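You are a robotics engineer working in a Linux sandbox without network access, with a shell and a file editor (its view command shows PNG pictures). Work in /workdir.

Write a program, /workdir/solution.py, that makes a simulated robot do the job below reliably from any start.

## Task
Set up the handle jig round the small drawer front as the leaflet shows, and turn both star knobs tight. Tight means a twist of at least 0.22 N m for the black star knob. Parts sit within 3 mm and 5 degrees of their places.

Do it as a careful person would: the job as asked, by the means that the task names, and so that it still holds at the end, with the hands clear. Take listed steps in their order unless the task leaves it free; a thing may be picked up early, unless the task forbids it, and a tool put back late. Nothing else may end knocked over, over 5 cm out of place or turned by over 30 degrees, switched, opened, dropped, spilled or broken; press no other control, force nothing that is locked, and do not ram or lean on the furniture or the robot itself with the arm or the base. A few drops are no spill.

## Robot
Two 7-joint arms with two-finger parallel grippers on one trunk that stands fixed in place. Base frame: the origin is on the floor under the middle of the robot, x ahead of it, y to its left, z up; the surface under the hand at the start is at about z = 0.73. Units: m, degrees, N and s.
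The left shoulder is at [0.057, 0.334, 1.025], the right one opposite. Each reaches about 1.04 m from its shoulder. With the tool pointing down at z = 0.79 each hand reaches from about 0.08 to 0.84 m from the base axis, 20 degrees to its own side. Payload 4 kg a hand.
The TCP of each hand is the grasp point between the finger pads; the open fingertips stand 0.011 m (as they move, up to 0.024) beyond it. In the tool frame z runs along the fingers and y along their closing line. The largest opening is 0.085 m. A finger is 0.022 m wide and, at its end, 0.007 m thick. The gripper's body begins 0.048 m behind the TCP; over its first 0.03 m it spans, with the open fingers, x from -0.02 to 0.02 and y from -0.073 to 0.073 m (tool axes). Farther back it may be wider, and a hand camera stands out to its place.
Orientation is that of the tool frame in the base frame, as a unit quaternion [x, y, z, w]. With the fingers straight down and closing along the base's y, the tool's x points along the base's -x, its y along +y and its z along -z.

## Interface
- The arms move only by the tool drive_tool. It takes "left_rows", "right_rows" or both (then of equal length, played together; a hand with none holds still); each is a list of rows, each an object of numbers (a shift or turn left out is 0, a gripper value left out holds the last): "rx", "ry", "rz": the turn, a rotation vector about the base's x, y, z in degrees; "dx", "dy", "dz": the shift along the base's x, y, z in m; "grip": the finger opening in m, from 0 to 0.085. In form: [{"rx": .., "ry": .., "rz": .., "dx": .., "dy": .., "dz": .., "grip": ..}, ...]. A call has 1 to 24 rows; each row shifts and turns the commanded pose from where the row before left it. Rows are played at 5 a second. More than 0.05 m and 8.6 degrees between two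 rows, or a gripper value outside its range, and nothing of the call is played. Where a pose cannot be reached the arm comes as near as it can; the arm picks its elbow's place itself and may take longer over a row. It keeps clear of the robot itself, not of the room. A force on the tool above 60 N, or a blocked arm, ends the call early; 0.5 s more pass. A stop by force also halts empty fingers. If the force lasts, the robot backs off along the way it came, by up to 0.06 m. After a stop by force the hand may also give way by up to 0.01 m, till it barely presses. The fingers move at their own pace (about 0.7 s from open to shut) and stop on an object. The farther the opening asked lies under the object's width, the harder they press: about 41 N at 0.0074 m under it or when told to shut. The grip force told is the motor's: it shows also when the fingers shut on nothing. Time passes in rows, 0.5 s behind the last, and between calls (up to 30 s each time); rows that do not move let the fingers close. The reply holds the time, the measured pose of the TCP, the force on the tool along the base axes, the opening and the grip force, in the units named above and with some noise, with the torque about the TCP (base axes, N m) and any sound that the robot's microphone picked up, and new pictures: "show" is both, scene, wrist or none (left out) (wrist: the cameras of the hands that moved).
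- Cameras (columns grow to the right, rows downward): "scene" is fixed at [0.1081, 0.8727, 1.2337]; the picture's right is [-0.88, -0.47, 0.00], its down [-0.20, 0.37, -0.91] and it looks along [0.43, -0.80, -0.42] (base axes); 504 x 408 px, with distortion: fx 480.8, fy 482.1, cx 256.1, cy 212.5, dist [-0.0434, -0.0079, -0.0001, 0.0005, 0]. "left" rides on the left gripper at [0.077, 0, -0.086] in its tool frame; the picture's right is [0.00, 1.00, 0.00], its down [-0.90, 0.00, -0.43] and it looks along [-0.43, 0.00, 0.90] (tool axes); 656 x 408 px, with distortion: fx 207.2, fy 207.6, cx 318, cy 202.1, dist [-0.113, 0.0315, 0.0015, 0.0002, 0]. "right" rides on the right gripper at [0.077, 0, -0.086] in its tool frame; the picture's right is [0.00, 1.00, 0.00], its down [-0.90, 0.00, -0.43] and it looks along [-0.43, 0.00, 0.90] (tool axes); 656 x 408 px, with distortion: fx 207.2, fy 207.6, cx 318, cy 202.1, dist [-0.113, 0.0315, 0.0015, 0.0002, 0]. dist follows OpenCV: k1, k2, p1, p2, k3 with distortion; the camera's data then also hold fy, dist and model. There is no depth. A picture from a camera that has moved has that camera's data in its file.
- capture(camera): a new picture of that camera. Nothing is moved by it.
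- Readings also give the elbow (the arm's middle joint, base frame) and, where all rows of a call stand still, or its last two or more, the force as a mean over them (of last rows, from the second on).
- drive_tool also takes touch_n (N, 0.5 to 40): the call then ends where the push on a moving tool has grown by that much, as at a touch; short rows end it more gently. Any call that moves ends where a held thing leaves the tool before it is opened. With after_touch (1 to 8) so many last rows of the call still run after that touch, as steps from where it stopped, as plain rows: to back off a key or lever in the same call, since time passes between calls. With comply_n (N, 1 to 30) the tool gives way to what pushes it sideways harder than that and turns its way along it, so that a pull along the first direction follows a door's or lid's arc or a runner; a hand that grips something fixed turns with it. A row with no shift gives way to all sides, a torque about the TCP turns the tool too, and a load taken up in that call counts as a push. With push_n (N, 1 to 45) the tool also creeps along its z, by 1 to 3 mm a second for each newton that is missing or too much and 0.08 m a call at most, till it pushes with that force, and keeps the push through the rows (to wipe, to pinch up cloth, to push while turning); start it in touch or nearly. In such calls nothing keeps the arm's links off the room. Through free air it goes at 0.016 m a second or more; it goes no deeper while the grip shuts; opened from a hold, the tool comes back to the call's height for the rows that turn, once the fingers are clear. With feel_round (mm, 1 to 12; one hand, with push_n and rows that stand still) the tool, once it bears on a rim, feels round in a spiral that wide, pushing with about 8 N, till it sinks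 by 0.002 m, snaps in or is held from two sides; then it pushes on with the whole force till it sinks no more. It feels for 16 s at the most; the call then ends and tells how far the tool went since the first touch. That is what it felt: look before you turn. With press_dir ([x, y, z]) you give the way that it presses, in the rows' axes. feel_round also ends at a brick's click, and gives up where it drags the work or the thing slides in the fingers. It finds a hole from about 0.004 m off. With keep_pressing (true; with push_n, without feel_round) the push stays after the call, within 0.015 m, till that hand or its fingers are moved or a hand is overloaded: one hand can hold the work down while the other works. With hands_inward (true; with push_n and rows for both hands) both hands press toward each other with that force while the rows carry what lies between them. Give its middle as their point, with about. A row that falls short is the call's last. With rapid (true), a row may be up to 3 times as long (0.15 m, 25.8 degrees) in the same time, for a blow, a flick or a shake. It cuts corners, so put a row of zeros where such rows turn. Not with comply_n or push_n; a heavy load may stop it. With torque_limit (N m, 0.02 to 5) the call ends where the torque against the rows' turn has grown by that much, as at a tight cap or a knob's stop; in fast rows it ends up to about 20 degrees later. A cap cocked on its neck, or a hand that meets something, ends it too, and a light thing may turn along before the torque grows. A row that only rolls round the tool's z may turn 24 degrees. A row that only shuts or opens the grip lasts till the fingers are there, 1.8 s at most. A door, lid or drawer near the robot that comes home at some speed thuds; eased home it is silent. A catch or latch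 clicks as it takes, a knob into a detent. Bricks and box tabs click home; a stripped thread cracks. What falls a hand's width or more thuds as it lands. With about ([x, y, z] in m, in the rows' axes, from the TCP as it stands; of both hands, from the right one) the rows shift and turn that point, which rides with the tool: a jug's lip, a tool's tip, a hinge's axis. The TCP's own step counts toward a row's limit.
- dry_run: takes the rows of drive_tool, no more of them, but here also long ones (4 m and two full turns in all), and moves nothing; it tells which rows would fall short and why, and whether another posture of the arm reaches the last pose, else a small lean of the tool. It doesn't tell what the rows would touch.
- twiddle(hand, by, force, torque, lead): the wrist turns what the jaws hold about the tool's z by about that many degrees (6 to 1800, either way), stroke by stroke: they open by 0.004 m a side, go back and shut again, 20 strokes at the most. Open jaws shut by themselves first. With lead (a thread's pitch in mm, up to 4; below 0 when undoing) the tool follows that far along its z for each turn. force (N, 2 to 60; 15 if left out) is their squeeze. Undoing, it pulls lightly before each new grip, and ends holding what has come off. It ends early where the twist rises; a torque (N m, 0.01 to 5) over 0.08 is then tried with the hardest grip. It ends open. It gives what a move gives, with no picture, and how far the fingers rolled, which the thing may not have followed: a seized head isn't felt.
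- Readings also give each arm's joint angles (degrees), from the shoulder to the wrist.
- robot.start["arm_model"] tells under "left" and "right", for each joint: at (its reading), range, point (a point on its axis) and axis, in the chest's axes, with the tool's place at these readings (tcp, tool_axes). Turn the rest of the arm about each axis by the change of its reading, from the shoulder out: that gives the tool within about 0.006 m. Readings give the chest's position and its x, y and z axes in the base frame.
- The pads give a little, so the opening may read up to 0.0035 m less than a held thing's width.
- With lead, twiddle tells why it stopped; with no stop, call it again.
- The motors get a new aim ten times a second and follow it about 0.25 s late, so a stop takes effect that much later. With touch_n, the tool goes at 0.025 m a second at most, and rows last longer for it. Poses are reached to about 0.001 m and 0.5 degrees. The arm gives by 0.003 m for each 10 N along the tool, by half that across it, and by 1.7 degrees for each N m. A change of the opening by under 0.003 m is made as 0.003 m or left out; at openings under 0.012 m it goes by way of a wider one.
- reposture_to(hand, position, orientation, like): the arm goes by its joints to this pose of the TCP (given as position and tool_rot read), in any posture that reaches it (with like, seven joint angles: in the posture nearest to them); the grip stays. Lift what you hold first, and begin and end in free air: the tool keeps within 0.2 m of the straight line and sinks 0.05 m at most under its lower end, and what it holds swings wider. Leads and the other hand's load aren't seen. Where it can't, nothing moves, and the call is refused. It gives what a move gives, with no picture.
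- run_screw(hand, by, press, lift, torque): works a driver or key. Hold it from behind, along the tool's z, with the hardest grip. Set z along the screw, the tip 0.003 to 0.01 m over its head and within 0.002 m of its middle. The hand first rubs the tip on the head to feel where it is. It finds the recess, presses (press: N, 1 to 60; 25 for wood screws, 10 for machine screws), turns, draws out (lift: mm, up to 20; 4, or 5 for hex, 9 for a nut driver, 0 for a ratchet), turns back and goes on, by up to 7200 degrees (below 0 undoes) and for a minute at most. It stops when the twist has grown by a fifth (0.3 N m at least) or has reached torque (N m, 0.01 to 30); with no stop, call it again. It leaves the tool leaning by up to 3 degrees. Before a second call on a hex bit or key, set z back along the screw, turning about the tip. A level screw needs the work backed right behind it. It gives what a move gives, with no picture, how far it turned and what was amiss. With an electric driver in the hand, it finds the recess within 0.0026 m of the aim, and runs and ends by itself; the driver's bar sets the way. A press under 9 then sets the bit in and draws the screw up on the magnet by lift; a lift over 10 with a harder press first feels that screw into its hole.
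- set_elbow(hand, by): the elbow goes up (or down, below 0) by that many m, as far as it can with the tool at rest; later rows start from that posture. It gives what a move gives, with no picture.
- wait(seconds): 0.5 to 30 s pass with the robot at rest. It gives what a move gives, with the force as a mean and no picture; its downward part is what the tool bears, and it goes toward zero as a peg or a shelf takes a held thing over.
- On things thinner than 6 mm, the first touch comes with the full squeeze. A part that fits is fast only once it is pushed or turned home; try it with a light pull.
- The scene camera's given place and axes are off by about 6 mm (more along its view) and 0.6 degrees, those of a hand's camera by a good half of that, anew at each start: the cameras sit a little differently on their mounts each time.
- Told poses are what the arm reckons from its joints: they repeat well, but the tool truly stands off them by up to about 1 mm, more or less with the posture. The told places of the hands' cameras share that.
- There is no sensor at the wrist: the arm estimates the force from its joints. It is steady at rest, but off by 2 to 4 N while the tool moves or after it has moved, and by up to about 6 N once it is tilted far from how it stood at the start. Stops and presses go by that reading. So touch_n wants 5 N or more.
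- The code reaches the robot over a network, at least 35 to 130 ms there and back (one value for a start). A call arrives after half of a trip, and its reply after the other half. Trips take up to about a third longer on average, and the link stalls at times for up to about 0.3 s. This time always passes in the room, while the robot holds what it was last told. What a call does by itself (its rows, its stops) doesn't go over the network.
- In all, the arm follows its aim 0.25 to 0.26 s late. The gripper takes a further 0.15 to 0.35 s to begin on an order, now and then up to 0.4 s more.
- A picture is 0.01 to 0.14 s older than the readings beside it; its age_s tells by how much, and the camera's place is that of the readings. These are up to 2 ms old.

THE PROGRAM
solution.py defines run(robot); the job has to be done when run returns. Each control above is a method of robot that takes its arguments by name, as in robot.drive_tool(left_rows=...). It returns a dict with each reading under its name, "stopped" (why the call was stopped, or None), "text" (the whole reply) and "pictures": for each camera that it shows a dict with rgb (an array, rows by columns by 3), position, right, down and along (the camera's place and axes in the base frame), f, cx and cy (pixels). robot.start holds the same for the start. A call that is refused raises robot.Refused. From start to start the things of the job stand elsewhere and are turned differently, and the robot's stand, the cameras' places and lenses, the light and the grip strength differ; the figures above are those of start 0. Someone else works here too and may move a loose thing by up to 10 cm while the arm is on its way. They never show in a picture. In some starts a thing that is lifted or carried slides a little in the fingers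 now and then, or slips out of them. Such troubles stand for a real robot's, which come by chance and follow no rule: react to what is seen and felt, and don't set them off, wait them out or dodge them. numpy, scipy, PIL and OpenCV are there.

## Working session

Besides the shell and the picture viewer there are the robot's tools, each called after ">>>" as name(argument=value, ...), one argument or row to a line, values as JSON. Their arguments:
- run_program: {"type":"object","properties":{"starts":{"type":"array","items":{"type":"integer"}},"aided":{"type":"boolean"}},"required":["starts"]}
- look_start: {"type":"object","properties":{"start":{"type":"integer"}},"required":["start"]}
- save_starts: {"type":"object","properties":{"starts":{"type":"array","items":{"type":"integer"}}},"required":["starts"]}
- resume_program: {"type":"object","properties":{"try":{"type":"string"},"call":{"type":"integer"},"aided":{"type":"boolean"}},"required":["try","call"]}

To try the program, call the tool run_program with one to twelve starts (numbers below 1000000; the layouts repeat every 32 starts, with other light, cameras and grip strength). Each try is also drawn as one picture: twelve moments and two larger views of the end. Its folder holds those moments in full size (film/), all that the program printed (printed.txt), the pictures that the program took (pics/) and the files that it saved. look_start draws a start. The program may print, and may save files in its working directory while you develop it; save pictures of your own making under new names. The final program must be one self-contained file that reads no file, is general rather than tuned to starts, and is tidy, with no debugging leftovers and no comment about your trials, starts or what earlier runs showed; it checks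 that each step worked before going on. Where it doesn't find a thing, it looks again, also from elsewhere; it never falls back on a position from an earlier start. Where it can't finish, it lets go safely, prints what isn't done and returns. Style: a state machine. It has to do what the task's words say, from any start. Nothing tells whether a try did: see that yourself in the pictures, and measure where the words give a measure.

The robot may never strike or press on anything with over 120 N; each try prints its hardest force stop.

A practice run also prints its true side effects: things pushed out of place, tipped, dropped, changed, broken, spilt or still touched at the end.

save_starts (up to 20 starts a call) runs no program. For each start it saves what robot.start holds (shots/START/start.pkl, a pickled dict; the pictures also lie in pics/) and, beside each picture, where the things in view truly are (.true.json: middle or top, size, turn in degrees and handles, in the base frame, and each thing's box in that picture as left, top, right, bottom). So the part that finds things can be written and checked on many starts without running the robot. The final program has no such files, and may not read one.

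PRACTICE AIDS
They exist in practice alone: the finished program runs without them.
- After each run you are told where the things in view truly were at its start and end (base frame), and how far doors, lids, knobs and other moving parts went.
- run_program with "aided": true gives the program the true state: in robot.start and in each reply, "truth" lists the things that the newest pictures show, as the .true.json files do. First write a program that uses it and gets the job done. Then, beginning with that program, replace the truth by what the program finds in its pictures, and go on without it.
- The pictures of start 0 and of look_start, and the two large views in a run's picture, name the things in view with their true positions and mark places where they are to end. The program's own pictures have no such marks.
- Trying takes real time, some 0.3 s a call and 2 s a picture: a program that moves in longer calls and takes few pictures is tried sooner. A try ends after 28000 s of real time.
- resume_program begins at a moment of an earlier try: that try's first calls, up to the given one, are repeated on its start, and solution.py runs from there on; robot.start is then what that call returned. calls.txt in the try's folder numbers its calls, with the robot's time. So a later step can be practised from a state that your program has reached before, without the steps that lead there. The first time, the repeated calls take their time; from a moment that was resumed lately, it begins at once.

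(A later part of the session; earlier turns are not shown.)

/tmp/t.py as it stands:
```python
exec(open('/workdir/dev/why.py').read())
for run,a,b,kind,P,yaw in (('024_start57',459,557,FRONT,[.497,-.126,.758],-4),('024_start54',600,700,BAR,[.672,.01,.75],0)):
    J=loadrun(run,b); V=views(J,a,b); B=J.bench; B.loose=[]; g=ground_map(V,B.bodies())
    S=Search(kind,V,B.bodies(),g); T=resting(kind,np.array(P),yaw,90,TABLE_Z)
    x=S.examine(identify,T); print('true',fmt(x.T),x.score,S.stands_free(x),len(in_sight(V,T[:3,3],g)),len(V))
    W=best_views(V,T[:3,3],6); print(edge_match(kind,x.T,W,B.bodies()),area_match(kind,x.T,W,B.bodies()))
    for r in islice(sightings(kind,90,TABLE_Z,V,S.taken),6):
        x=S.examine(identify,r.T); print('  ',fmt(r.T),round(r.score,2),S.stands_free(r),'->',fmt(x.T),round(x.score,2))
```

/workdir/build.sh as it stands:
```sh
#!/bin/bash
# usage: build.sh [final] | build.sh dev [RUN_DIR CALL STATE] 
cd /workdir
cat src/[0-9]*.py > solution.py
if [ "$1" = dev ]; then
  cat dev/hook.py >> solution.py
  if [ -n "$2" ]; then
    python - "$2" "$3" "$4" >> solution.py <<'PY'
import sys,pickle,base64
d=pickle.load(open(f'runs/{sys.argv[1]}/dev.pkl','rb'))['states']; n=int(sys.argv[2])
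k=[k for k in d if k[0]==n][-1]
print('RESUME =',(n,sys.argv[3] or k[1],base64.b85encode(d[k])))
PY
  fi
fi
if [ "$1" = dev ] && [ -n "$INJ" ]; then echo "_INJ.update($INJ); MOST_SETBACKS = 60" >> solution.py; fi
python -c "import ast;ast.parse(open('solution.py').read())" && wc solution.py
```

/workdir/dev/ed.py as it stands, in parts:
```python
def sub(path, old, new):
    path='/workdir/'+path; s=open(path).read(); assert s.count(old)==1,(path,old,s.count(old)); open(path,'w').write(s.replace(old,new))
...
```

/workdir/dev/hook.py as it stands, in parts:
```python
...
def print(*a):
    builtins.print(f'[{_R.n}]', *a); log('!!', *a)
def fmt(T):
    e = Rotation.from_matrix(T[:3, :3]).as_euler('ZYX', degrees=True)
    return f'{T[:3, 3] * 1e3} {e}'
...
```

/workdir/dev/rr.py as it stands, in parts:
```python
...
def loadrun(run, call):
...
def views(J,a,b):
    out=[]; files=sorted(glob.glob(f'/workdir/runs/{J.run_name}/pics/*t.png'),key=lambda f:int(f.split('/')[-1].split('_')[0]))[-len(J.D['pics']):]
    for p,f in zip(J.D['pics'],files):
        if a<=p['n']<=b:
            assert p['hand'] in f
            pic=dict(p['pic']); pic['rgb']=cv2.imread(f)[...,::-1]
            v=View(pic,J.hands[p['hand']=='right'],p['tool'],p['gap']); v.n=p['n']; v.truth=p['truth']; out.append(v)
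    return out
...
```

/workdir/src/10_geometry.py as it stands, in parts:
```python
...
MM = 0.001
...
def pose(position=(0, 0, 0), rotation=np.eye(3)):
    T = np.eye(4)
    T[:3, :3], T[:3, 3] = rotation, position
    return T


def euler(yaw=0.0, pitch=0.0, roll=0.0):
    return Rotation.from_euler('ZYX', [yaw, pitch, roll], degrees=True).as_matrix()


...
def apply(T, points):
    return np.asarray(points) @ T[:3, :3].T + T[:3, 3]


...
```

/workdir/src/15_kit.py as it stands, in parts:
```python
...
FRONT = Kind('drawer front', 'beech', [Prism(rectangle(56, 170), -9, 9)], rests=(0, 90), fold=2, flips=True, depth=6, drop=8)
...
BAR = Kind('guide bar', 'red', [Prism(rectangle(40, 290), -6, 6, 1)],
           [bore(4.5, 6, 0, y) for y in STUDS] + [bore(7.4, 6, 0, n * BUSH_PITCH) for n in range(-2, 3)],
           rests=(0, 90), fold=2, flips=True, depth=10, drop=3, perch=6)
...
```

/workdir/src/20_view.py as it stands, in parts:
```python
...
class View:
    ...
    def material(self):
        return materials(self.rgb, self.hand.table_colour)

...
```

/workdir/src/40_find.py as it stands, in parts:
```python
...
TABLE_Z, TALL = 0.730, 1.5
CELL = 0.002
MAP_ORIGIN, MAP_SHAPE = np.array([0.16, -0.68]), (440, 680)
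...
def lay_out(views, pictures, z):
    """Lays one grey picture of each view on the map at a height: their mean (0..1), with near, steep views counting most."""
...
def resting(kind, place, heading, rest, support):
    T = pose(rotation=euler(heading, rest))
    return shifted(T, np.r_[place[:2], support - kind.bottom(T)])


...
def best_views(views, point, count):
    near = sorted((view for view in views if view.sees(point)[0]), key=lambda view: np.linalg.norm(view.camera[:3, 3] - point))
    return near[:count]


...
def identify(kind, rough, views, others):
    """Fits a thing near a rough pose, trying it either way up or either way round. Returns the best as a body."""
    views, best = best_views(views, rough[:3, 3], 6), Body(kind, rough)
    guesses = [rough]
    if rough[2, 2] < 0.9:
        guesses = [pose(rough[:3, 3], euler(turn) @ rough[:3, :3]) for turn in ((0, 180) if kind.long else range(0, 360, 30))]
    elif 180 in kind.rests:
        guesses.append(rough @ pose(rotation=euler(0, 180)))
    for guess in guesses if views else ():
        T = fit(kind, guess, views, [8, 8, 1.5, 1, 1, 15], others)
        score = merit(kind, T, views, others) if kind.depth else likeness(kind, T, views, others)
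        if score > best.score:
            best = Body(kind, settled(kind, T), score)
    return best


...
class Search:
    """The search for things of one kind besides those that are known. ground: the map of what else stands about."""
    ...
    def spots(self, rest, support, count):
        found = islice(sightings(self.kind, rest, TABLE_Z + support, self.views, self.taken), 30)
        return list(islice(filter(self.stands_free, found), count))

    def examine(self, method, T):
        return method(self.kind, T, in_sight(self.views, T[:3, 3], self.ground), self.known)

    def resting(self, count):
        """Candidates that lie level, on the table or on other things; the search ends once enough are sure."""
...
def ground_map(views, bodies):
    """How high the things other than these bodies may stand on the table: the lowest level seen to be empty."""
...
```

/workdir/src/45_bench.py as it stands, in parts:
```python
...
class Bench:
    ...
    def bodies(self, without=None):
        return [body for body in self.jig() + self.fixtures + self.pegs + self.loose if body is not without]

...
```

```bash
cd /workdir && cat dev/hook.py dev/why.py dev/ed.py dev/t9.py; ls runs | tail -30
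```

```text
# ======== DEV HOOK ========
import warnings; warnings.filterwarnings('ignore', message='Gimbal')
import pickle, zlib, base64, time as _time, traceback, builtins
np.set_printoptions(precision=1, suppress=True, linewidth=200)
_KINDS = {k.name: k for k in globals().values() if isinstance(k, Kind)}
_LOG = None
def log(*a):
    builtins.print(*a, file=_LOG, flush=True)
def print(*a):
    builtins.print(f'[{_R.n}]', *a); log('!!', *a)
def fmt(T):
    e = Rotation.from_matrix(T[:3, :3]).as_euler('ZYX', degrees=True)
    return f'{T[:3, 3] * 1e3} {e}'
def rel(a, b):
    return f'{(a[:3, 3] - b[:3, 3]) * 1e3} {Rotation.from_matrix(a[:3, :3] @ b[:3, :3].T).as_rotvec(degrees=True)}'
class Wrap:
    def __init__(s, robot, n=0):
        s.r, s.n, s.start, s.Refused, s.pics, s.truth = robot, n, robot.start, robot.Refused, [], None
    def __getattr__(s, name):
        f = getattr(s.r, name)
        def call(**a):
            try: r = f(**a)
            except Exception as e:
                log('  REFUSED', name, str(e)[:300]); raise
            s.n += 1
            h = a.get('hand') or ('left' if 'left_rows' in a else 'right')
            opts = {k: v for k, v in a.items() if not k.endswith('rows') and k not in ('hand', 'like', 'position', 'orientation')}
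            n = len(a.get(h + '_rows', []))
            T = pose(r[h + '_position'], Rotation.from_quat(r[h + '_tool_rot']).as_matrix())
            extra = [l for l in r['text'].split('\n') if any(w in l for w in ('short', 'sound', 'felt', 'twist', 'rolled', 'left the', 'reach'))]
            log(f'  {s.n} t{r["t"]:.0f} {h[0]} {name if name != "drive_tool" else n} {opts or ""} {T[:3, 3] * 1e3} {tool_angles(T)} F{np.array(r[h + "_contact_force"])} g{r[h + "_finger_gap"] * 1e3:.1f} E{(np.array(r[h + "_elbow"]) * 1e3).astype(int)}', r['stopped'] or '', ' / '.join(extra)[:400])
            if r.get('truth'): s.truth = r['truth']
            for cam, p in (r.get('pictures') or {}).items():
                s.pics.append(dict(n=s.n, hand=cam, tool=pose(r[cam + '_position'], Rotation.from_quat(r[cam + '_tool_rot']).as_matrix()), gap=r[cam + '_finger_gap'], pic={k: v for k, v in p.items() if k != 'rgb'}, truth=r.get('truth')))
            return r
        return call
def dump(J):
    b = J.bench
    d = dict(hands=[(h.mount, h.calibrated, h.table_colour) for h in J.hands], offsets=[h.offset for h in J.hands], surveys=J.surveys, setbacks=J.setbacks)
    if b: d.update(base=b.base.T, seen=[s.seen for s in b.slots], pegs=[x.T for x in b.pegs], fixtures=[(x.kind.name, x.T) for x in b.fixtures], loose=[(x.kind.name, x.T, x.score) for x in b.loose], ground=b.ground)
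    return zlib.compress(pickle.dumps(d))
def undump(J, z):
    d = pickle.loads(zlib.decompress(z))
    for h, x in zip(J.hands, d['hands']): h.mount, h.calibrated, h.table_colour = x
    for h, x in zip(J.hands, d.get('offsets', [])): h.offset = x; h.aim = h.tool
    J.surveys, J.setbacks = d['surveys'], d['setbacks']
    if 'base' in d:
        b = J.bench = Bench(Body(BASE, d['base'])); b.ground = d['ground']
        for s, x in zip(b.slots, d['seen']): s.seen = x
        b.pegs = [Body(PEG, T) for T in d.get('pegs', [])]
        b.fixtures = [Body(_KINDS[n], T) for n, T in d['fixtures']]; b.loose = [Body(_KINDS[n], T, sc) for n, T, sc in d['loose']]
def _spy(owner, name, show):
    f = getattr(owner, name) if owner else globals()[name]
    def g(*a, **k):
        r = f(*a, **k)
        try: log('   >', name, show(r, *a, **k))
        except Exception as e: log('   >', name, 'spy failed', e)
        return r
    setattr(owner, name, g) if owner else globals().__setitem__(name, g)
_spy(None, 'fit_held', lambda r, kind, T, *a, **k: f'{kind.name} {r[1]:.2f} moved {rel(r[0], T)} at {fmt(r[0])}')
_spy(Bench, 'refresh', lambda r, b, view, part: f'{r} {part.score:.2f} {fmt(part.T)}')
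_spy(Bench, 'locate', lambda r, b, slot, *a: f'{fmt(r)}')
_spy(Bench, 'measure', lambda r, b, kind, local, *a: f'{kind.name} {r[1]:.2f} off {rel(r[0], local)}')
_spy(None, 'plan_route', lambda r, *a: 'NONE' if r is None else f'{len(r)} z{r[1][2, 3] * 1e3:.0f}')
RESUME = None
STOP = lambda J, name: J.setbacks - _INJ['n'] > 7 or (name == 'choose' and J.bench.open_slots() and J.bench.open_slots()[0].step > _INJ.get('until', 99))
_INJ = dict(p=0.0, n=0, at=None, kinds=None, done={}, most=1)
_rng = np.random.default_rng()
_drive, _set = Hand.drive, Job.close_on
def _close_on(J, hold):
    ok = _set(J, hold); name = hold.body.kind.name; _INJ['at'] = None
    if ok and J.held is None and _rng.random() < _INJ['p'] and (not _INJ['kinds'] or name in _INJ['kinds']) and _INJ['done'].get(name, 0) < _INJ['most']:
        _INJ['at'] = int(_rng.integers(2, 20)); _INJ['name'] = name
    return ok
def _drive2(hand, way, grip=None, **o):
    J = _INJ['J']
    if _INJ['at'] is not None and J.held is not None and hand is J.hand and grip is None and 'show' not in o and _INJ['state'] in ('grasp', 'carry'):
        if _INJ['at'] < len(way) or (_INJ['state'] == 'carry' and len(way) < 24 and _rng.random() < 0.7):
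            k = _INJ['at'] if _INJ['at'] < len(way) else int(_rng.integers(0, len(way))); _INJ['at'] = None; _INJ['n'] += 1
            _INJ['done'][_INJ['name']] = _INJ['done'].get(_INJ['name'], 0) + 1
            k = max(k - 2, 0)
            if k: _drive(hand, way[:k], **o)
            _drive(hand, way[k:k + 4], grip=min(hand.gap + 0.012, 0.085)); log('!! INJECTED', _INJ['name'], hand.tool[:3, 3] * 1e3)
            _drive(hand, [shifted(hand.aim, 0.03 * UP)] * 2); _drive(hand, [hand.aim] * 2, grip=0.0)
            return False
        _INJ['at'] -= len(way)
    return _drive(hand, way, grip, **o)
Hand.drive, Job.close_on = _drive2, _close_on
def run(robot):
    global _LOG, _R
    _LOG = open('log.txt', 'w'); _R = Wrap(robot, RESUME[0] if RESUME else 0)
    J = Job(_R); _INJ['J'] = J; state = J.wake; states = {}; t0 = _time.time()
    if RESUME:
        undump(J, base64.b85decode(RESUME[2])); state = getattr(J, RESUME[1])
    try:
        while state:
            name = _INJ['state'] = state.__name__
            if name in ('choose', 'tighten', 'survey', 'inspect'): states[_R.n, name] = dump(J)
            log(f'== {name} @{_R.n} {_time.time() - t0:.0f}s')
            if STOP and STOP(J, name): break
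            state = J.step(state)
            if name == 'survey' and J.bench:
                for x in [J.bench.base] + J.bench.fixtures + J.bench.loose: log('    ', x.kind.name, f'{x.score:.2f}', fmt(x.T))
            if name in ('choose', 'approach') and J.plan:
                p = J.plan
                while p:
                    h = p.hold; log(f'   plan {h.hand.name} {h.body.kind.name} cost {p.cost:.2f} pick {h.pick[:3, 3] * 1e3} {tool_angles(h.pick)} open {h.width * 1e3:.0f}/{h.opening * 1e3:.0f} goal {fmt(p.goal)} slot {p.slot is not None} drop {p.drop * 1e3:.1f}'); p = p.then
    except Exception:
        builtins.print(traceback.format_exc()[-1500:]); log(traceback.format_exc())
    builtins.print(f'{_R.n} calls, {len(_R.pics)} pics, {_time.time() - t0:.0f}s')
    pickle.dump(dict(states=states, pics=_R.pics), open('dev.pkl', 'wb'))
exec(open('/workdir/dev/rr.py').read())
exec(open('/workdir/dev/plansim.py').read().split('\n',1)[1].split("if __name__")[0])
def state(run,call):
    J=loadrun(run,call)
    for h in J.hands: settool(h,h.home)
    return J
def whyroute(hand,end,relief,points):
    start=hand.aim
    for detour in range(4):
      for height in (0,0.85,0.92,0.99):
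        first, last = (shifted(T, max(height - T[2, 3], 0) * UP) for T in (start, end))
        way = np.array([first] + hand.lines([first, *detours(hand, first, last)[detour], last], 0.012))
        I=relief.intrusion(way,points); e=hand.ease(way); k=I[:,2].argmax()
        w=carried(way[k:k+1],points)[0]; x,y=(np.clip((w[:,n]-MAP_ORIGIN[n])/MM+1,0,relief.maps[0].shape[n]-1).astype(int) for n in (0,1)); j=(relief.maps[2][x,y]-w[:,2]).argmax()
        print(detour,height,'ease',e.min().round(2),way[e.argmin(),:3,3].round(2),'intr',I[:,2].max().round(3),'at',way[k,:3,3].round(2),'pt',points[j].round(3),w[j].round(3))
def showhand(J,T,gap,name='o'):
    im=heightim(J.bench.relief().maps[0]); w=apply(T,hand_points(gap))
    for p in w: cv2.circle(im,tuple(((p[:2]-MAP_ORIGIN)/MM)[::-1].astype(int).tolist()),1,(255,0,255),-1)
    cv2.imwrite(f'/workdir/v/{name}.png',im[::-1,::-1,::-1])
def sub(path, old, new):
    path='/workdir/'+path; s=open(path).read(); assert s.count(old)==1,(path,old,s.count(old)); open(path,'w').write(s.replace(old,new))
def between(path,a,b,new):
    path='/workdir/'+path; s=open(path).read(); i=s.index(a); j=s.index(b,i) if b else len(s); open(path,'w').write(s[:i]+new+s[j:])
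G,K,V,T,F,B,H,P,J=['src/'+n+'.py' for n in '10_geometry 15_kit 20_view 30_fit 40_find 45_bench 50_hand 60_plan 70_job'.split()]
exec(open('/workdir/dev/rr.py').read())
def resurvey(run,a,show=True):
    J=loadrun(run,a); fx=J.bench.fixtures if J.bench else []; end=[k[0] for k in J.D['states'] if k[0]>a and k[1]=='choose'][0]; J=loadrun(run,end); V=views(J,a,end)
    J.bench.fixtures=fx; t=time.time(); J.bench.survey(V); dt=time.time()-t
    truth={}
    for v in V:
        for x in v.truth or []: truth[x['name'],tuple(x['centre'])]=x
    rep=[]
    for b in J.bench.loose:
        c=[x for x in truth.values() if KINDS.get(x['name']) is b.kind] or [dict(centre=np.zeros(3),tilt=0)]; x=min(c,key=lambda x:np.linalg.norm(x['centre']-b.position))
        e=(b.position-x['centre'])*1e3; tilt=angle_between(b.T[:3,2],UP)
        if np.linalg.norm(e)>4.5 or abs(e[2])>1.2 or b.score<0.55 or abs(tilt-x['tilt'])>3: rep.append(f'{b.kind.name} {b.score:.2f} err {e.round(1)} tilt {tilt:.0f}/{x["tilt"]}')
    print(run,a,f'{dt:.0f}s','missing',[k.name for k in KINDS.values() if J.bench.missing(k)],[f.kind.name[-5:] for f in J.bench.fixtures],rep)
    if a==2 and FENCE in [b.kind for b in J.bench.loose]:
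        b=J.bench; f=[x for x in b.loose if x.kind is FENCE][0]
        if f.position[2]>0.748: resurvey2(J,V)
    return J,V
def resurvey2(J,V):
    J.bench.survey(V); print('   again:',[(round(x.score,2),fmt(x.T)) for x in J.bench.loose if x.kind is FENCE])
if __name__=='__main__' and len(sys.argv)>1:
    for run,a in eval(sys.argv[1]): resurvey(run,a)
022_start23
022_start29
022_start34
022_start35
022_start36
022_start37
022_start38
022_start39
022_start40
022_start41
023_start42
023_start43
023_start44
023_start45
023_start46
023_start47
023_start49
023_start50
023_start51
023_start53
024_start54
024_start55
024_start56
024_start57
024_start58
024_start59
024_start60
024_start61
024_start62
024_start63
```

```bash
cd /workdir && cat dev/rr.py | head -60; ./build.sh dev; time python /tmp/t.py
```

```text
exec(open('/workdir/dev/ds.py').read())
import zlib
_KINDS = {k.name: k for k in list(globals().values()) if isinstance(k, Kind)}
def fmt(T):
    return f'{np.round(T[:3, 3] * 1e3,1)} {np.round(Rotation.from_matrix(T[:3, :3]).as_euler("ZYX", degrees=True),1)}'
def loadrun(run, call):
    D=pickle.load(open(f'/workdir/runs/{run}/dev.pkl','rb')); k=[k for k in D['states'] if k[0]<=call][-1]
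    d=pickle.loads(zlib.decompress(D['states'][k])); J=Job(Stub); J.D=D; J.run_name=run
    for h, x in zip(J.hands, d['hands']): h.mount, h.calibrated, h.table_colour = x
    for h, x in zip(J.hands, d.get('offsets', [])): h.offset = x
    if 'base' in d:
        b = J.bench = Bench(Body(BASE, d['base'])); b.ground = d['ground']
        for s, x in zip(b.slots, d['seen']): s.seen = x
        b.pegs = [Body(PEG, T) for T in d.get('pegs', [])]
        b.fixtures = [Body(_KINDS[n], T) for n, T in d['fixtures']]; b.loose = [Body(_KINDS[n], T, sc) for n, T, sc in d['loose']]
    return J
def views(J,a,b):
    out=[]; files=sorted(glob.glob(f'/workdir/runs/{J.run_name}/pics/*t.png'),key=lambda f:int(f.split('/')[-1].split('_')[0]))[-len(J.D['pics']):]
    for p,f in zip(J.D['pics'],files):
        if a<=p['n']<=b:
            assert p['hand'] in f
            pic=dict(p['pic']); pic['rgb']=cv2.imread(f)[...,::-1]
            v=View(pic,J.hands[p['hand']=='right'],p['tool'],p['gap']); v.n=p['n']; v.truth=p['truth']; out.append(v)
    return out
def heightim(R):
    g=np.clip((R-TABLE_Z)/0.12,0,1); im=cv2.applyColorMap((g*255).astype(np.uint8),cv2.COLORMAP_TURBO)[...,::-1].copy(); im[R>1.4]=255
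    return im
  1924  12385 100672 solution.py
true [ 497.9 -125.3  758. ] [-4.4 90.   0. ] 0.6161824067866853 True 42 42
0.7521605856746192 0.30652189255309
   [838. -70. 758.] [172.5  90.    0. ] 0.49 False -> [838. -70. 758.] [172.5  90.    0. ] 0.0
   [792. -70. 758.] [176.2  90.    0. ] 0.44 False -> [794.9 -73.4 758. ] [13.6 90.  15. ] 0.17
   [828. 104. 758.] [157.5  90.    0. ] 0.38 False -> [829.5 101.5 758. ] [-82.6  90.  -62. ] 0.13
   [532. -44. 758.] [ 0. 90.  0.] 0.38 True -> [532. -44. 758.] [ 0. 90.  0.] 0.0
   [ 608. -250.  758.] [ 7.5 90.   0. ] 0.36 True -> [ 606.6 -249.8  758. ] [132.5  90.  127.1] 0.23
   [574. -20. 758.] [ 0. 90.  0.] 0.34 True -> [574. -20. 758.] [ 0. 90.  0.] 0.0
true [672.1  10.  750. ] [ 0.1 90.   0. ] 0.47591978401809876 True 42 42
0.6101253513944016 0.13465185589440892
   [664.   8. 750.] [ 0. 90.  0.] 0.32 True -> [660.6   6.6 750. ] [-179.7   90.     0. ] 0.09
   [ 854. -100.  750.] [168.  90.   0.] 0.17 False -> [856.8 -99.5 750. ] [-12.3  90.    0. ] 0.12
   [ 842. -218.  750.] [177.  90.   0.] 0.15 False -> [ 841.2 -218.7  750. ] [177.4  90.    0. ] 0.11
   [664. 162. 750.] [ 0. 90.  0.] 0.15 True -> [664. 162. 750.] [ 0. 90.  0.] 0.0
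   [850. -56. 750.] [177.  90.   0.] 0.14 False -> [849.5 -56.4 750. ] [-2.3 90.   0. ] 0.11
   [ 666. -144.  750.] [ 0. 90.  0.] 0.14 True -> [ 666. -144.  750.] [ 0. 90.  0.] 0.0<sys>:0: UserWarning: Gimbal lock detected. Setting third angle to zero since it is not possible to uniquely determine all angles.

real	0m8.214s
user	0m8.528s
sys	0m0.623s
```

```bash
cd /workdir && cat > /tmp/t2.py <<'EOF'
exec(open('/workdir/dev/why.py').read())
ims=[]
for run,a,b,kind,P,yaw in (('024_start57',459,557,FRONT,[.497,-.126,.758],-4),('024_start54',600,700,BAR,[.672,.01,.75],0)):
    J=loadrun(run,b); V=views(J,a,b); B=J.bench; B.loose=[]; g=ground_map(V,B.bodies())
    S=Search(kind,V,B.bodies(),g); T=resting(kind,np.array(P),yaw,90,TABLE_Z)
    W=best_views(V,T[:3,3],6)
    row=[]
    for z in (0.2,1.0,1.6,2.0):
        plan=lay_out(V,[v.material[kind.material] for v in V],TABLE_Z+z*(P[2]-TABLE_Z))*(S.taken==0)
        c=((np.array(P[:2])-MAP_ORIGIN)/CELL).astype(int)
        im=(plan[c[0]-60:c[0]+60,c[1]-100:c[1]+100]*255).astype(np.uint8)
        row.append(cv2.cvtColor(cv2.resize(im,(328,204))[::-1,::-1],cv2.COLOR_GRAY2RGB))
    ims.append(np.hstack(row))
    ims.append(np.hstack([cv2.resize(v.rgb,(328,204)) for v in W[:4]]))
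cv2.imwrite('v/edge.png',np.vstack(ims)[...,::-1])
EOF
python /tmp/t2.py
```

```text
(no output)
```

View /workdir/v/edge.png

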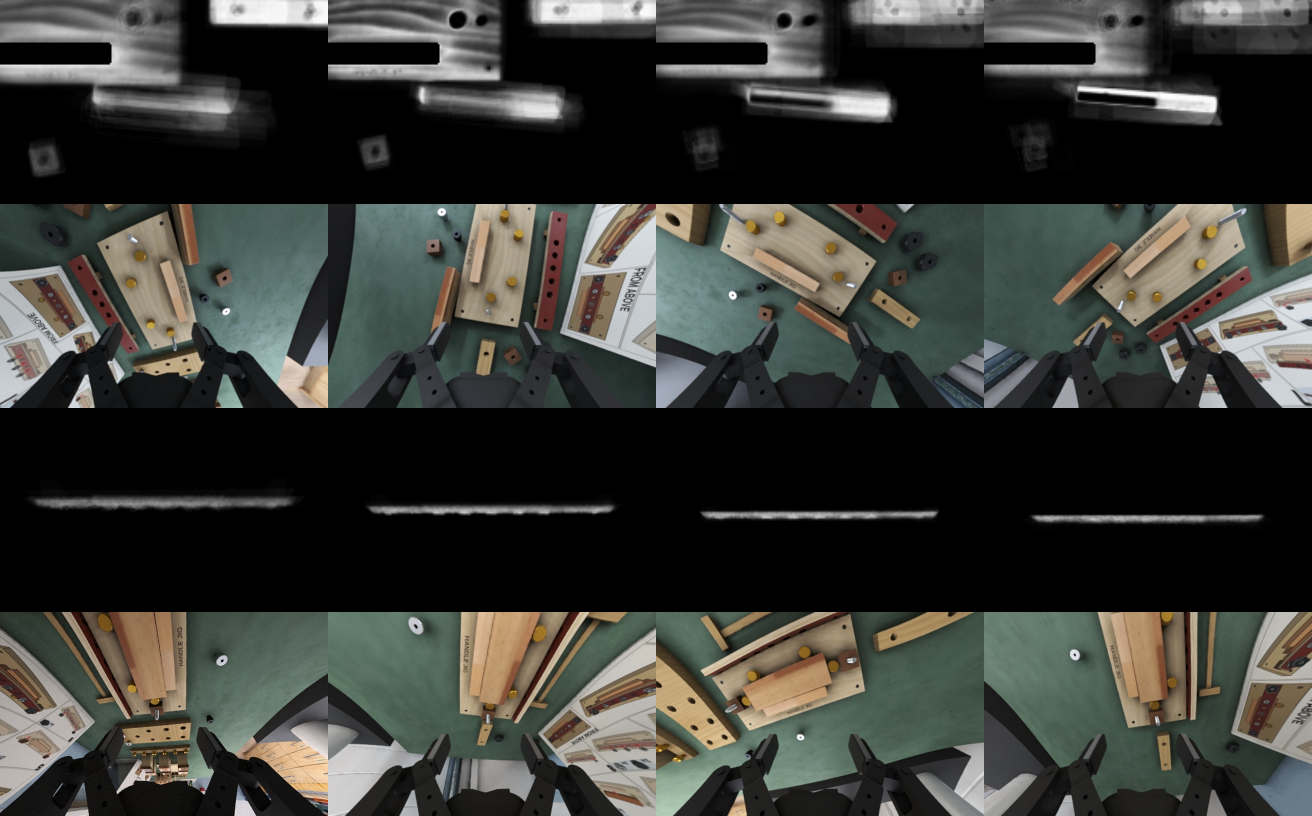

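```bash
cd /workdir && cat > /tmp/t3.py <<'EOF'
exec(open('/workdir/dev/why.py').read())
import warnings; warnings.filterwarnings('ignore')
for run,a,b,kind,P,yaw in (('024_start57',459,557,FRONT,[.497,-.126,.758],-4),('024_start54',600,700,BAR,[.672,.01,.75],0)):
    J=loadrun(run,b); V=views(J,a,b); B=J.bench; B.loose=[]; g=ground_map(V,B.bodies())
    S=Search(kind,V,B.bodies(),g)
    for r in S.spots(90,0,12):
        out=[]
        for dy in (-8,0,8):
          for dl in ((-24,-12,0,12,24) if kind is FRONT else (0,)):
            x=S.examine(identify,r.T@pose([0,dl*MM,dy*MM])); out.append((round(x.score,2),dy,dl,fmt(x.T)))
        print('  ',fmt(r.T),round(r.score,2),'->',max(out))
EOF
python /tmp/t3.py
```

```text
   [532. -44. 758.] [ 0. 90.  0.] 0.38 -> (0.0, 8, 24, '[540. -20. 758.] [ 0. 90.  0.]')
   [ 608. -250.  758.] [ 7.5 90.   0. ] 0.36 -> (np.float64(0.28), 0, -12, '[ 607.5 -268.4  758.6] [-178.5   87.8  174.8]')
   [574. -20. 758.] [ 0. 90.  0.] 0.34 -> (0.0, 8, 24, '[582.   4. 758.] [ 0. 90.  0.]')
   [ 494. -136.  758.] [172.5  90.    0. ] 0.33 -> (np.float64(0.62), 0, -12, '[ 497.9 -125.3  758. ] [175.6  90.    0. ]')
   [564. 420. 758.] [93.8 90.   0. ] 0.3 -> (np.float64(0.21), 8, 0, '[563.  430.5 758.7] [ 100.9   87.7 -173.2]')
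   [594. 208. 758.] [90. 90.  0.] 0.29 -> (np.float64(0.1), 8, -24, '[620.4 214.8 758. ] [-91.2  90.  178.7]')
   [534.  50. 758.] [176.2  90.    0. ] 0.28 -> (0.0, 8, 24, '[524.4  26.6 758. ] [176.2  90.    0. ]')
   [ 510. -138.  758.] [157.5  90.    0. ] 0.28 -> (np.float64(0.11), 0, -24, '[ 522.  -110.8  758. ] [23.1 90.  44.8]')
   [574.  74. 758.] [ 0. 90.  0.] 0.24 -> (0.0, 8, 24, '[582.  98. 758.] [ 0. 90.  0.]')
   [ 592. -252.  758.] [172.5  90.    0. ] 0.23 -> (np.float64(0.27), -8, 0, '[ 602.7 -249.9  758. ] [128.   90.  131.5]')
   [ 486. -228.  758.] [176.2  90.    0. ] 0.21 -> (np.float64(0.33), 0, -24, '[ 492.2 -199.2  758. ] [175.7  90.    0. ]')
   [776. -68. 758.] [157.5  90.    0. ] 0.21 -> (np.float64(0.16), -8, 0, '[785.1 -70.9 758. ] [-70.2  90.  133. ]')
   [664.   8. 750.] [ 0. 90.  0.] 0.32 -> (np.float64(0.48), 8, 0, '[672.1  10.  750. ] [ 0.1 90.   0. ]')
   [664. 162. 750.] [ 0. 90.  0.] 0.15 -> (0.0, 8, 0, '[672. 162. 750.] [ 0. 90.  0.]')
   [ 666. -144.  750.] [ 0. 90.  0.] 0.14 -> (np.float64(0.2), 8, 0, '[ 673.2 -141.1  750. ] [-3.8 90.  -3.9]')
```

```bash
cd /workdir && cat > /tmp/e.py <<'EOF'
exec(open('/workdir/dev/ed.py').read())
sub(F,"""        guesses = [pose(rough[:3, 3], euler(turn) @ rough[:3, :3]) for turn in ((0, 180) if kind.long else range(0, 360, 30))]
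""","""        turns = [0] if kind.long and kind.flips else [0, 180] if kind.long else range(0, 360, 30)
        shifts = product([0], (0, -0.012, 0.012), (0, -0.008, 0.008)) if kind.long else [(0, 0, 0)]
        guesses = [pose(apply(rough, shift), euler(turn) @ rough[:3, :3]) for shift in shifts for turn in turns]
""")
EOF
python /tmp/e.py; ./build.sh dev; time python dev/t9.py "[('024_start57',459),('024_start54',600)]"; grep -n "== survey" runs/024_start57/log.txt runs/024_start54/log.txt; cat dev/plansim.py | head -40
```

```text
  1926  12413 100856 solution.py
024_start57 459 16s missing [] ['rack', 'stand'] []
024_start54 600 35s missing [] ['rack', 'stand'] ['guide bar 0.48 err [ 0.  -0.1  0. ] tilt 90/90']
runs/024_start57/log.txt:4:== survey @2 4s
runs/024_start57/log.txt:300:== survey @187 434s
runs/024_start57/log.txt:517:== survey @346 658s
runs/024_start57/log.txt:663:== survey @459 852s
runs/024_start57/log.txt:781:== survey @557 984s
runs/024_start57/log.txt:900:== survey @657 1115s
runs/024_start54/log.txt:4:== survey @2 4s
runs/024_start54/log.txt:145:== survey @110 336s
runs/024_start54/log.txt:476:== survey @314 610s
runs/024_start54/log.txt:622:== survey @429 792s
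runs/024_start54/log.txt:879:== survey @600 994s
runs/024_start54/log.txt:995:== survey @700 1121s
runs/024_start54/log.txt:1108:== survey @798 1269s
exec(open('/workdir/dev/ds.py').read())
def settool(h,T,gap=.085): h.reply={h.name+'_position':T[:3,3],h.name+'_tool_rot':Rotation.from_matrix(T[:3,:3]).as_quat(),h.name+'_finger_gap':gap}; h.aim=T
def simplan(J,b):
    p=J.plan; h=J.hand; k=J.kind; f=lambda r:'NONE' if r is None else ('h' if len(r)>3 else '')
    settool(J.other(h),J.other(h).home)
    r=plan_route(h,shifted(p.hold.pick,LOOK_HEIGHT*UP),b.relief(),hand_points(p.hold.opening))
    b.take(p.hold.body); settool(h,shifted(p.hold.pick,.03*UP)); txt=f"{k.name.split()[-1][:4]}:{h.name[0]}{lean_of(p.hold.pick):.0f}{f(r)}"
    if p.then:
        seat=p.goal@p.hold.grasp; r=plan_route(h,seat,b.relief(),np.vstack([hand_points(p.hold.width),apply(inverse(p.hold.grasp),k.points)])); settool(h,seat@STAND_OFF)
        r3=plan_route(h,h.home,b.relief(),hand_points(.085)); settool(h,h.home)
        txt+=f" w{p.hold.width*1e3:.0f} meet{(p.goal[:3,3]*1e3).astype(int)} {lean_of(seat):.0f}{f(r)}{f(r3)}"; p=p.then; h=p.hold.hand
        r=plan_route(h,p.hold.pick@STAND_OFF,b.relief(),hand_points(p.hold.opening)); settool(h,p.hold.pick); txt+=f"/{lean_of(p.hold.pick):.0f}{f(r)}"
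    held=inverse(p.hold.grasp); seat=p.goal@p.hold.grasp
    r2=plan_route(h,shifted(seat,((p.slot.travel if p.slot else 0)+.01)*UP),b.relief(),np.vstack([hand_points(k.width),apply(held,k.points)]))
    settool(h,shifted(seat,.07*UP))
    if p.slot: p.slot.seen=p.slot.local
    else: b.loose.append(Body(k,p.goal))
    return txt+f"{'' if p.slot else '~'} {p.cost:.1f}{' d%.0f'%(p.drop*1e3) if p.drop>0 else ''}{f(r2).upper()}"
if __name__=='__main__':
  for s in eval(sys.argv[1]):
    J=Job(Stub); J.bench=b=loadbench(s); out=[]; t0=time.time()
    for h in J.hands: settool(h,h.home)
    while b.open_slots() and len(out)<22:
        st=J.choose()
        if st!=J.approach: out.append('FAIL'); break
        out.append(simplan(J,b))
    print(s,round(time.time()-t0),' | '.join(out),flush=True)
real	0m52.304s
user	0m50.794s
sys	0m5.519s
```

```bash
cd /workdir && INJ="until=4" ./build.sh dev 024_start57 459 survey
```

```text
  1928  12422 114017 solution.py
```

>>> resume_program(
  try="024_start57",
  call=459,
  aided=true,
)

```text
start 57: the program ran to its end; ended at 1331 s after 241 calls; force stops 0; side effects: none; picture: runs/025_start57/film.png
truly, at the start (base frame, m): brass dog middle [0.748, 0.182, 0.747], turned 170.0 degrees; brass dog middle [0.469, 0.283, 0.747], turned 83.0 degrees; brass dog middle [0.34, 0.326, 0.747], turned -148.0 degrees; brass dog middle [0.733, 0.349, 0.747], turned 131.0 degrees; silver drill bush middle [0.438, 0.102, 0.741], turned -146.0 degrees; silver drill bush middle [0.604, 0.352, 0.741], turned 37.0 degrees; black drill bush middle [0.486, 0.05, 0.741], turned 129.0 degrees; small drawer front middle [0.372, -0.245, 0.739], turned 68.0 degrees; dowelled fence middle [0.641, -0.389, 0.746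], turned 32.0 degrees; red guide bar middle [0.725, 0.01, 0.746], turned -90.0 degrees; spacer block middle [0.471, -0.031, 0.739], turned 112.0 degrees; thick washer middle [0.735, 0.305, 0.766], turned -90.0 degrees; spacer block middle [0.667, -0.212, 0.739], turned -135.0 degrees; thick washer middle [0.735, 0.245, 0.766], turned -90.0 degrees; black star knob middle [0.742, -0.188, 0.74], turned 83.0 degrees; black star knob middle [0.729, -0.247, 0.74], turned -6.0 degrees
truly, at the end (base frame, m): brass dog middle [0.59, -0.086, 0.753], turned -139.0 degrees; brass dog middle [0.628, 0.065, 0.753], turned 62.0 degrees; brass dog middle [0.59, 0.106, 0.753], turned 138.0 degrees; brass dog middle [0.629, -0.044, 0.753], turned 100.0 degrees; silver drill bush middle [0.438, 0.102, 0.741], turned -146.0 degrees; silver drill bush middle [0.604, 0.352, 0.741], turned 37.0 degrees; black drill bush middle [0.486, 0.05, 0.741], turned 129.0 degrees; small drawer front middle [0.59, 0.01, 0.763], turned -90.0 degrees; dowelled fence middle [0.551, 0.01, 0.756], turned 90.0 degrees; red guide bar middle [0.725, 0.01, 0.746], turned -90.0 degrees; spacer block middle [0.428, 0.004, 0.739], turned -173.0 degrees; thick washer middle [0.735, 0.305, 0.766], turned -90.0 degrees; spacer block middle [0.667, -0.212, 0.739], turned -135.0 degrees; thick washer middle [0.735, 0.245, 0.766], turned -90.0 degrees; black star knob middle [0.742, -0.188, 0.74], turned 83.0 degrees; black star knob middle [0.729, -0.247, 0.74], turned -6.0 degrees
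[582] The drawer front was not held as it should be.
700 calls, 91 pics, 364s
```

```bash
cd /workdir && sed -n '/== choose/,$p' runs/025_start57/log.txt | grep -v "^  [0-9]* t[0-9]* [lr] 1 {'show" | cut -c1-220 | head -60
```

```text
== choose @557 137s
   plan right drawer front cost 1.92 pick [ 499.9 -100.5  798.1] [  0.   -0.  -94.3] open 18/34 goal [445.   28.4 831.6] [-90. -45. 180.] slot False drop 0.0
   plan left drawer front cost 1.92 pick [460.   44.3 847.6] [-45.   0.  -0.] open 56/70 goal [590.7  10.5 763.2] [ 0. -0.  0.] slot True drop 5.8
== approach @557 140s
  558 t1039 r 2  [ 380.6 -361.2 1019.5] [  0.  -0. -90.] F[-0.3  1.4  1. ] g33.7 E[  89 -340 1444]  
   > plan_route 5 z1020
  559 t1042 r 9  [ 500.2 -101.   842.5] [  0.   -0.  -94.1] F[-1.1  0.7 -0.1] g33.7 E[ 300 -233 1355]  
   > refresh True 0.70 [ 498.4 -125.5  758.1] [153.6  90.  -22. ]
   plan right drawer front cost 1.85 pick [ 500.3 -100.6  798.2] [  0.    0.  -94.5] open 18/34 goal [445.   28.4 831.6] [-90. -45. 180.] slot False drop 0.0
   plan left drawer front cost 1.85 pick [460.   44.3 847.6] [-45.   0.  -0.] open 56/70 goal [591.3  10.6 763.2] [ 0.1 -0.   0. ] slot True drop 5.8
== grasp @560 153s
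   > plan_route 5 z843
  561 t1045 r 1  [ 500.8 -102.1  843. ] [  0.1  -0.1 -94.6] F[-0.8  0.8  0.9] g33.7 E[ 300 -233 1357]  
  562 t1048 r 12 {'touch_n': 7.0} [ 500.9 -101.9  797.2] [  0.1  -0.1 -94.6] F[-0.5  1.7  1.8] g33.7 E[ 322 -222 1336]  
  563 t1049 r 2  [ 500.8 -101.9  797.5] [  0.1  -0.1 -94.6] F[-0.5  1.3  1.8] g18.0 E[ 322 -222 1336]  
  564 t1051 r 7 {'touch_n': 20} [ 500.9 -101.6  827.9] [  0.1   0.1 -94.6] F[-0.8  0.4 -1.7] g18.0 E[ 308 -231 1350]  
   > fit_held drawer front 0.57 moved [ 0.5 -0.1 -0.4] [0.3 0.5 0.2] at [ 498.8 -125.3  787.8] [-32.5 -89.3  28.1]
== carry @565 159s
   > plan_route 5 z860
  566 t1057 r 19  [469.8 -64.1 859.2] [ 17.3  -0.2 165.1] F[ 0.7 -0.6 -0.5] g18.0 E[ 262 -228 1380]  
  567 t1061 r 18  [438.2 -23.9 859.5] [35.8 -0.2 58.9] F[ 0.7 -0.9  0.4] g18.0 E[ 268 -222 1375]  
  568 t1064 r 11  [420.4  -2.3 858.9] [45.5 -0.1  0.1] F[ 1.4 -0.9 -0.3] g18.0 E[ 288 -223 1362]  
== hand_over @568 167s
  569 t1065 l 2  [ 380.9  359.1 1019.3] [-0.2 -0.  90. ] F[ 0.3 -1.  -1.7] g70.0 E[  89  339 1444]  
   > plan_route 5 z1020
  570 t1071 l 23  [419.5 226.9 957.5] [ -22.5   -0.3 -134.8] F[ 0.2 -1.9 -2. ] g70.0 E[ 167  330 1432]  
  571 t1076 l 23  [458.5  92.4 895.6] [-44.8  -0.5   0.4] F[-1.3 -0.7  0.1] g70.0 E[ 284  277 1377]  
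  572 t1080 l 18 {'touch_n': 7.0} [458.5  43.9 847.5] [-44.9  -0.5   0.4] F[-0.7 -0.9 -0.5] g70.0 E[ 317  251 1349]  
  573 t1082 l 2  [459.8  45.8 851.8] [-45.2  -0.5  -0. ] F[-0.7  1.8  8.4] g0.0 E[ 316  253 1350]  
  574 t1085 l 2  [460.7  48.1 855.3] [-45.2  -0.4   0.1] F[-0.9 -1.1  0. ] g70.0 E[ 314  255 1352]  
  575 t1086 l 2  [456.9  90.  888.7] [-44.8  -0.3   0.2] F[-0.2 -0.3 -2.5] g70.0 E[ 289  276 1374]  
   > plan_route 5 z889
  576 t1092 l 24  [416.2 231.2 958.8] [ -21.5   -0.1 -140.6] F[-1.8 -2.4 -1.9] g70.0 E[ 162  331 1432]  
  577 t1097 l 22  [ 379.2  361.3 1021.7] [-0.1 -0.2 90.2] F[-0.6 -0.7 -1.5] g70.0 E[  85  339 1445]  
  578 t1098 l 2  [ 379.1  361.4 1021.7] [ 0.  -0.2 90.2] F[-0.7 -0.6 -1.5] g84.8 E[  85  339 1445]  
== recover @578 188s
  579 t1100 r wait {'seconds': 1.5} [420.   -2.3 859. ] [45.5 -0.1 -0.4] F[ 0.1 -0.2 -1.3] g18.0 E[ 288 -223 1362]  
  580 t1103 r 24 {'touch_n': 7.0} [419.9  -2.4 812.4] [45.6 -0.2  0.1] F[ 0.2 -0.2  0.1] g18.0 E[ 326 -212 1328] stopped in row 14 (right hand): the force on the tool changed by as much as was asked; the commanded pose n
  581 t1105 r 2  [419.8  -2.1 813.6] [45.6 -0.2  0.1] F[ 0.6 -0.4  1.2] g30.4 E[ 325 -213 1330]  
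  582 t1106 r 4  [419.9  -2.3 857.7] [45.6 -0.2  0.1] F[ 0.5 -0.3 -0.9] g30.4 E[ 290 -226 1361]  
!! The drawer front was not held as it should be.
== survey @582 192s
   > plan_route 5 z858
  583 t1110 r 14  [ 408.3 -111.8  906.7] [31.9 -0.4 82. ] F[ 0.1  1.4 -1.2] g30.4 E[ 210 -280 1415]  
  584 t1112 r 12  [ 397.1 -204.9  948.8] [ 20.   -0.4 152.4] F[0.2 1.4 0.7] g30.4 E[ 149 -316 1435]  
  585 t1115 r 11  [ 387.1 -291.1  988.1] [   8.7   -0.1 -143.2] F[ 0.4  1.8 -0.1] g30.4 E[ 109 -332 1442]  
  586 t1118 r 9  [ 379.7 -360.7 1019.5] [ -0.2   0.  -90.2] F[-0.2  1.1 -0.3] g30.4 E[  88 -336 1445]  
  587 t1119 r 2  [ 379.3 -360.9 1019.4] [ -0.2   0.1 -90.2] F[ 0.   0.8 -1. ] g85.2 E[  88 -336 1445]  
  588 t1121 l 4  [ 339.4  401.  1021.5] [  0.2  -0.3 115.4] F[ 0.2 -2.5 -0.4] g84.8 E[  52  334 1446]  
  590 t1124 l 7  [ 459.4  179.6 1100.9] [  0.2   0.4 135.1] F[ 0.8 -1.7 -0.6] g84.8 E[ 176  310 1429]  
  592 t1127 l 11  [ 540.5  391.  1100.5] [   0.1   -0.3 -155. ] F[-0.8 -1.2 -1.2] g84.8 E[ 228  343 1410]  
  594 t1131 l 13  [358.3 399.6 919.6] [  0.1  -0.3 115.1] F[ 0.  -1.3  0.5] g84.8 E[ 127  358 1439]  
  596 t1133 l 3  [360.3 309.4 920.1] [  0.4  -0.1 115. ] F[-0.5  0.  -0.7] g84.8 E[ 129  343 1440]  
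  598 t1135 l 4  [359.8 159.  920.1] [  0.2  -0.1 115.2] F[-0.6 -0.2 -1.5] g84.8 E[ 169  306 1431]  
  600 t1138 l 7  [619.7 159.8 919.9] [ -0.1   0.3 115. ] F[-1.  -2.  -0.1] g84.8 E[ 348  283 1326]  
  602 t1141 l 4  [630.4 308.7 920.1] [  0.1   0.1 115. ] F[-0.7 -1.1 -1.8] g84.8 E[ 340  359 1337]  
  604 t1144 l 3  [679.5 399.5 918.8] [-0.3  0.1 94.8] F[-1.1 -1.9 -1.6] g84.8 E[ 373  413 1294]  
  606 t1148 l 18  [706.5 400.1 919.5] [   9.5  -20.7 -166.2] F[-1.8 -1.  -1.7] g84.8 E[ 322  317 1352]  
  607 t1150 l 2  [709.3 400.1 920.2] [  10.6  -22.8 -155.1] F[-1.  -1.2 -1.1] g84.8 E[ 319  304 1354]  
  609 t1152 l 4  [639.5 399.7 920.1] [   0.2   -0.2 -154.9] F[-0.3 -1.4 -1.9] g84.8 E[ 346  349 1332]  
```

```bash
cd /workdir && cat > solution.py <<'EOF'
def run(robot):
    def show(r):
        print(r['left_position'], r['left_finger_gap'], r['left_contact_force'], r['right_position'], [t for t in r.get('truth', []) if 'front' in t['name']])
    show(robot.drive_tool(left_rows=[{}], right_rows=[{}], show='wrist'))
    for g in (0.06, 0.054, 0.048):
        show(robot.drive_tool(left_rows=[{'grip': g}] * 2, right_rows=[{}] * 2, show='wrist'))
EOF
```

```text
(no output)
```

>>> resume_program(
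  try="025_start57",
  call=572,
  aided=true,
)

```text
start 57: the program ran to its end; ended at 1085 s after 4 calls; force stops 0; side effects: jig front is still touched; picture: runs/026_start57/film.png
truly, at the start (base frame, m): brass dog middle [0.748, 0.182, 0.747], turned 170.0 degrees; brass dog middle [0.469, 0.283, 0.747], turned 83.0 degrees; brass dog middle [0.34, 0.326, 0.747], turned -148.0 degrees; brass dog middle [0.733, 0.349, 0.747], turned 131.0 degrees; silver drill bush middle [0.438, 0.102, 0.741], turned -146.0 degrees; silver drill bush middle [0.604, 0.352, 0.741], turned 37.0 degrees; black drill bush middle [0.486, 0.05, 0.741], turned 129.0 degrees; small drawer front middle [0.372, -0.245, 0.739], turned 68.0 degrees; dowelled fence middle [0.641, -0.389, 0.746], turned 32.0 degrees; red guide bar middle [0.725, 0.01, 0.746], turned -90.0 degrees; spacer block middle [0.471, -0.031, 0.739], turned 112.0 degrees; thick washer middle [0.735, 0.305, 0.766], turned -90.0 degrees; spacer block middle [0.667, -0.212, 0.739], turned -135.0 degrees; thick washer middle [0.735, 0.245, 0.766], turned -90.0 degrees; black star knob middle [0.742, -0.188, 0.74], turned 83.0 degrees; black star knob middle [0.729, -0.247, 0.74], turned -6.0 degrees
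truly, at the end (base frame, m): brass dog middle [0.59, -0.085, 0.753], turned -139.0 degrees; brass dog middle [0.628, 0.065, 0.753], turned 62.0 degrees; brass dog middle [0.59, 0.106, 0.753], turned 138.0 degrees; brass dog middle [0.629, -0.044, 0.753], turned 100.0 degrees; silver drill bush middle [0.438, 0.102, 0.741], turned -146.0 degrees; silver drill bush middle [0.604, 0.352, 0.741], turned 37.0 degrees; black drill bush middle [0.486, 0.05, 0.741], turned 129.0 degrees; small drawer front middle [0.444, 0.026, 0.83], turned 180.0 degrees; dowelled fence middle [0.551, 0.01, 0.756], turned 90.0 degrees; red guide bar middle [0.725, 0.01, 0.746], turned -90.0 degrees; spacer block middle [0.433, 0.016, 0.739], turned -168.0 degrees; thick washer middle [0.735, 0.305, 0.766], turned -90.0 degrees; spacer block middle [0.667, -0.212, 0.739], turned -135.0 degrees; thick washer middle [0.735, 0.245, 0.766], turned -90.0 degrees; black star knob middle [0.742, -0.188, 0.74], turned 83.0 degrees; black star knob middle [0.729, -0.247, 0.74], turned -6.0 degrees
[0.4586, 0.0442, 0.848] 0.07 [-0.6, -0.8, -0.6] [0.4203, -0.0022, 0.8589] [{'name': 'small drawer front', 'centre': [0.444, 0.025, 0.831], 'size': [0.17, 0.056, 0.018], 'yaw': -180.0, 'tilt': 45, 'foot_top_z': [0.805, 0.858]}]
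[0.4586, 0.044, 0.8471] 0.0604 [-0.9, -0.7, 0.0] [0.4201, -0.0019, 0.8591] [{'name': 'small drawer front', 'centre': [0.444, 0.025, 0.831], 'size': [0.17, 0.056, 0.018], 'yaw': 180.0, 'tilt': 45, 'foot_top_z': [0.805, 0.858]}]
[0.4586, 0.0441, 0.8482] 0.0559 [-0.7, -2.8, 0.5] [0.4199, -0.0013, 0.8586] [{'name': 'small drawer front', 'centre': [0.444, 0.026, 0.83], 'size': [0.17, 0.056, 0.018], 'yaw': 180.0, 'tilt': 45, 'foot_top_z': [0.804, 0.857]}]
[0.4587, 0.0437, 0.8479] 0.0559 [-0.5, -2.6, 1.5] [0.4201, -0.0018, 0.8584] [{'name': 'small drawer front', 'centre': [0.444, 0.026, 0.83], 'size': [0.17, 0.056, 0.018], 'yaw': 180.0, 'tilt': 45, 'foot_top_z': [0.804, 0.857]}]
```

```bash
cd /workdir && INJ="until=6" ./build.sh dev 024_start54 600 survey
```

```text
  1928  12422 113496 solution.py
```

>>> resume_program(
  try="024_start54",
  call=600,
  aided=true,
)

```text
start 54: the program ran to its end; ended at 1851 s after 409 calls; force stops 0; side effects: none; picture: runs/027_start54/film.png
truly, at the start (base frame, m): brass dog middle [0.515, 0.363, 0.747], turned -66.0 degrees; brass dog middle [0.697, 0.379, 0.747], turned -28.0 degrees; brass dog middle [0.895, 0.337, 0.747], turned 145.0 degrees; brass dog middle [0.443, 0.355, 0.747], turned 46.0 degrees; silver drill bush middle [0.794, 0.257, 0.741], turned 38.0 degrees; silver drill bush middle [0.452, 0.041, 0.741], turned 9.0 degrees; black drill bush middle [0.439, 0.228, 0.741], turned -101.0 degrees; small drawer front middle [0.521, -0.284, 0.739], turned -89.0 degrees; dowelled fence middle [0.603, -0.26, 0.749], turned -90.0 degrees; red guide bar middle [0.725, 0.01, 0.746], turned -90.0 degrees; spacer block middle [0.461, -0.022, 0.739], turned -154.0 degrees; thick washer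 middle [0.735, 0.305, 0.766], turned -90.0 degrees; spacer block middle [0.345, -0.247, 0.739], turned -52.0 degrees; thick washer middle [0.735, 0.245, 0.766], turned -90.0 degrees; black star knob middle [0.665, -0.273, 0.74], turned 60.0 degrees; black star knob middle [0.826, -0.283, 0.74], turned 66.0 degrees
truly, at the end (base frame, m): brass dog middle [0.59, 0.106, 0.753], turned -84.0 degrees; brass dog middle [0.629, 0.065, 0.753], turned -63.0 degrees; brass dog middle [0.589, -0.085, 0.753], turned 79.0 degrees; brass dog middle [0.629, -0.045, 0.753], turned 16.0 degrees; silver drill bush middle [0.794, 0.257, 0.741], turned 38.0 degrees; silver drill bush middle [0.452, 0.041, 0.741], turned 9.0 degrees; black drill bush middle [0.439, 0.228, 0.741], turned -101.0 degrees; small drawer front middle [0.59, 0.011, 0.763], turned -90.0 degrees; dowelled fence middle [0.551, 0.011, 0.756], turned -90.0 degrees; red guide bar middle [0.672, 0.01, 0.75], turned -90.0 degrees; spacer block middle [0.59, -0.114, 0.763], turned -180.0 degrees; thick washer middle [0.735, 0.305, 0.766], turned -90.0 degrees; spacer block middle [0.591, 0.135, 0.763], turned -180.0 degrees; thick washer middle [0.735, 0.245, 0.766], turned -90.0 degrees; black star knob middle [0.665, -0.273, 0.74], turned 60.0 degrees; black star knob middle [0.826, -0.283, 0.74], turned 66.0 degrees
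[703] Things round the guide bar are not where they were.
[806] Things round the guide bar are not where they were.
[908] Things round the guide bar are not where they were.
[1009] Things round the guide bar are not where they were.
1009 calls, 172 pics, 631s
```

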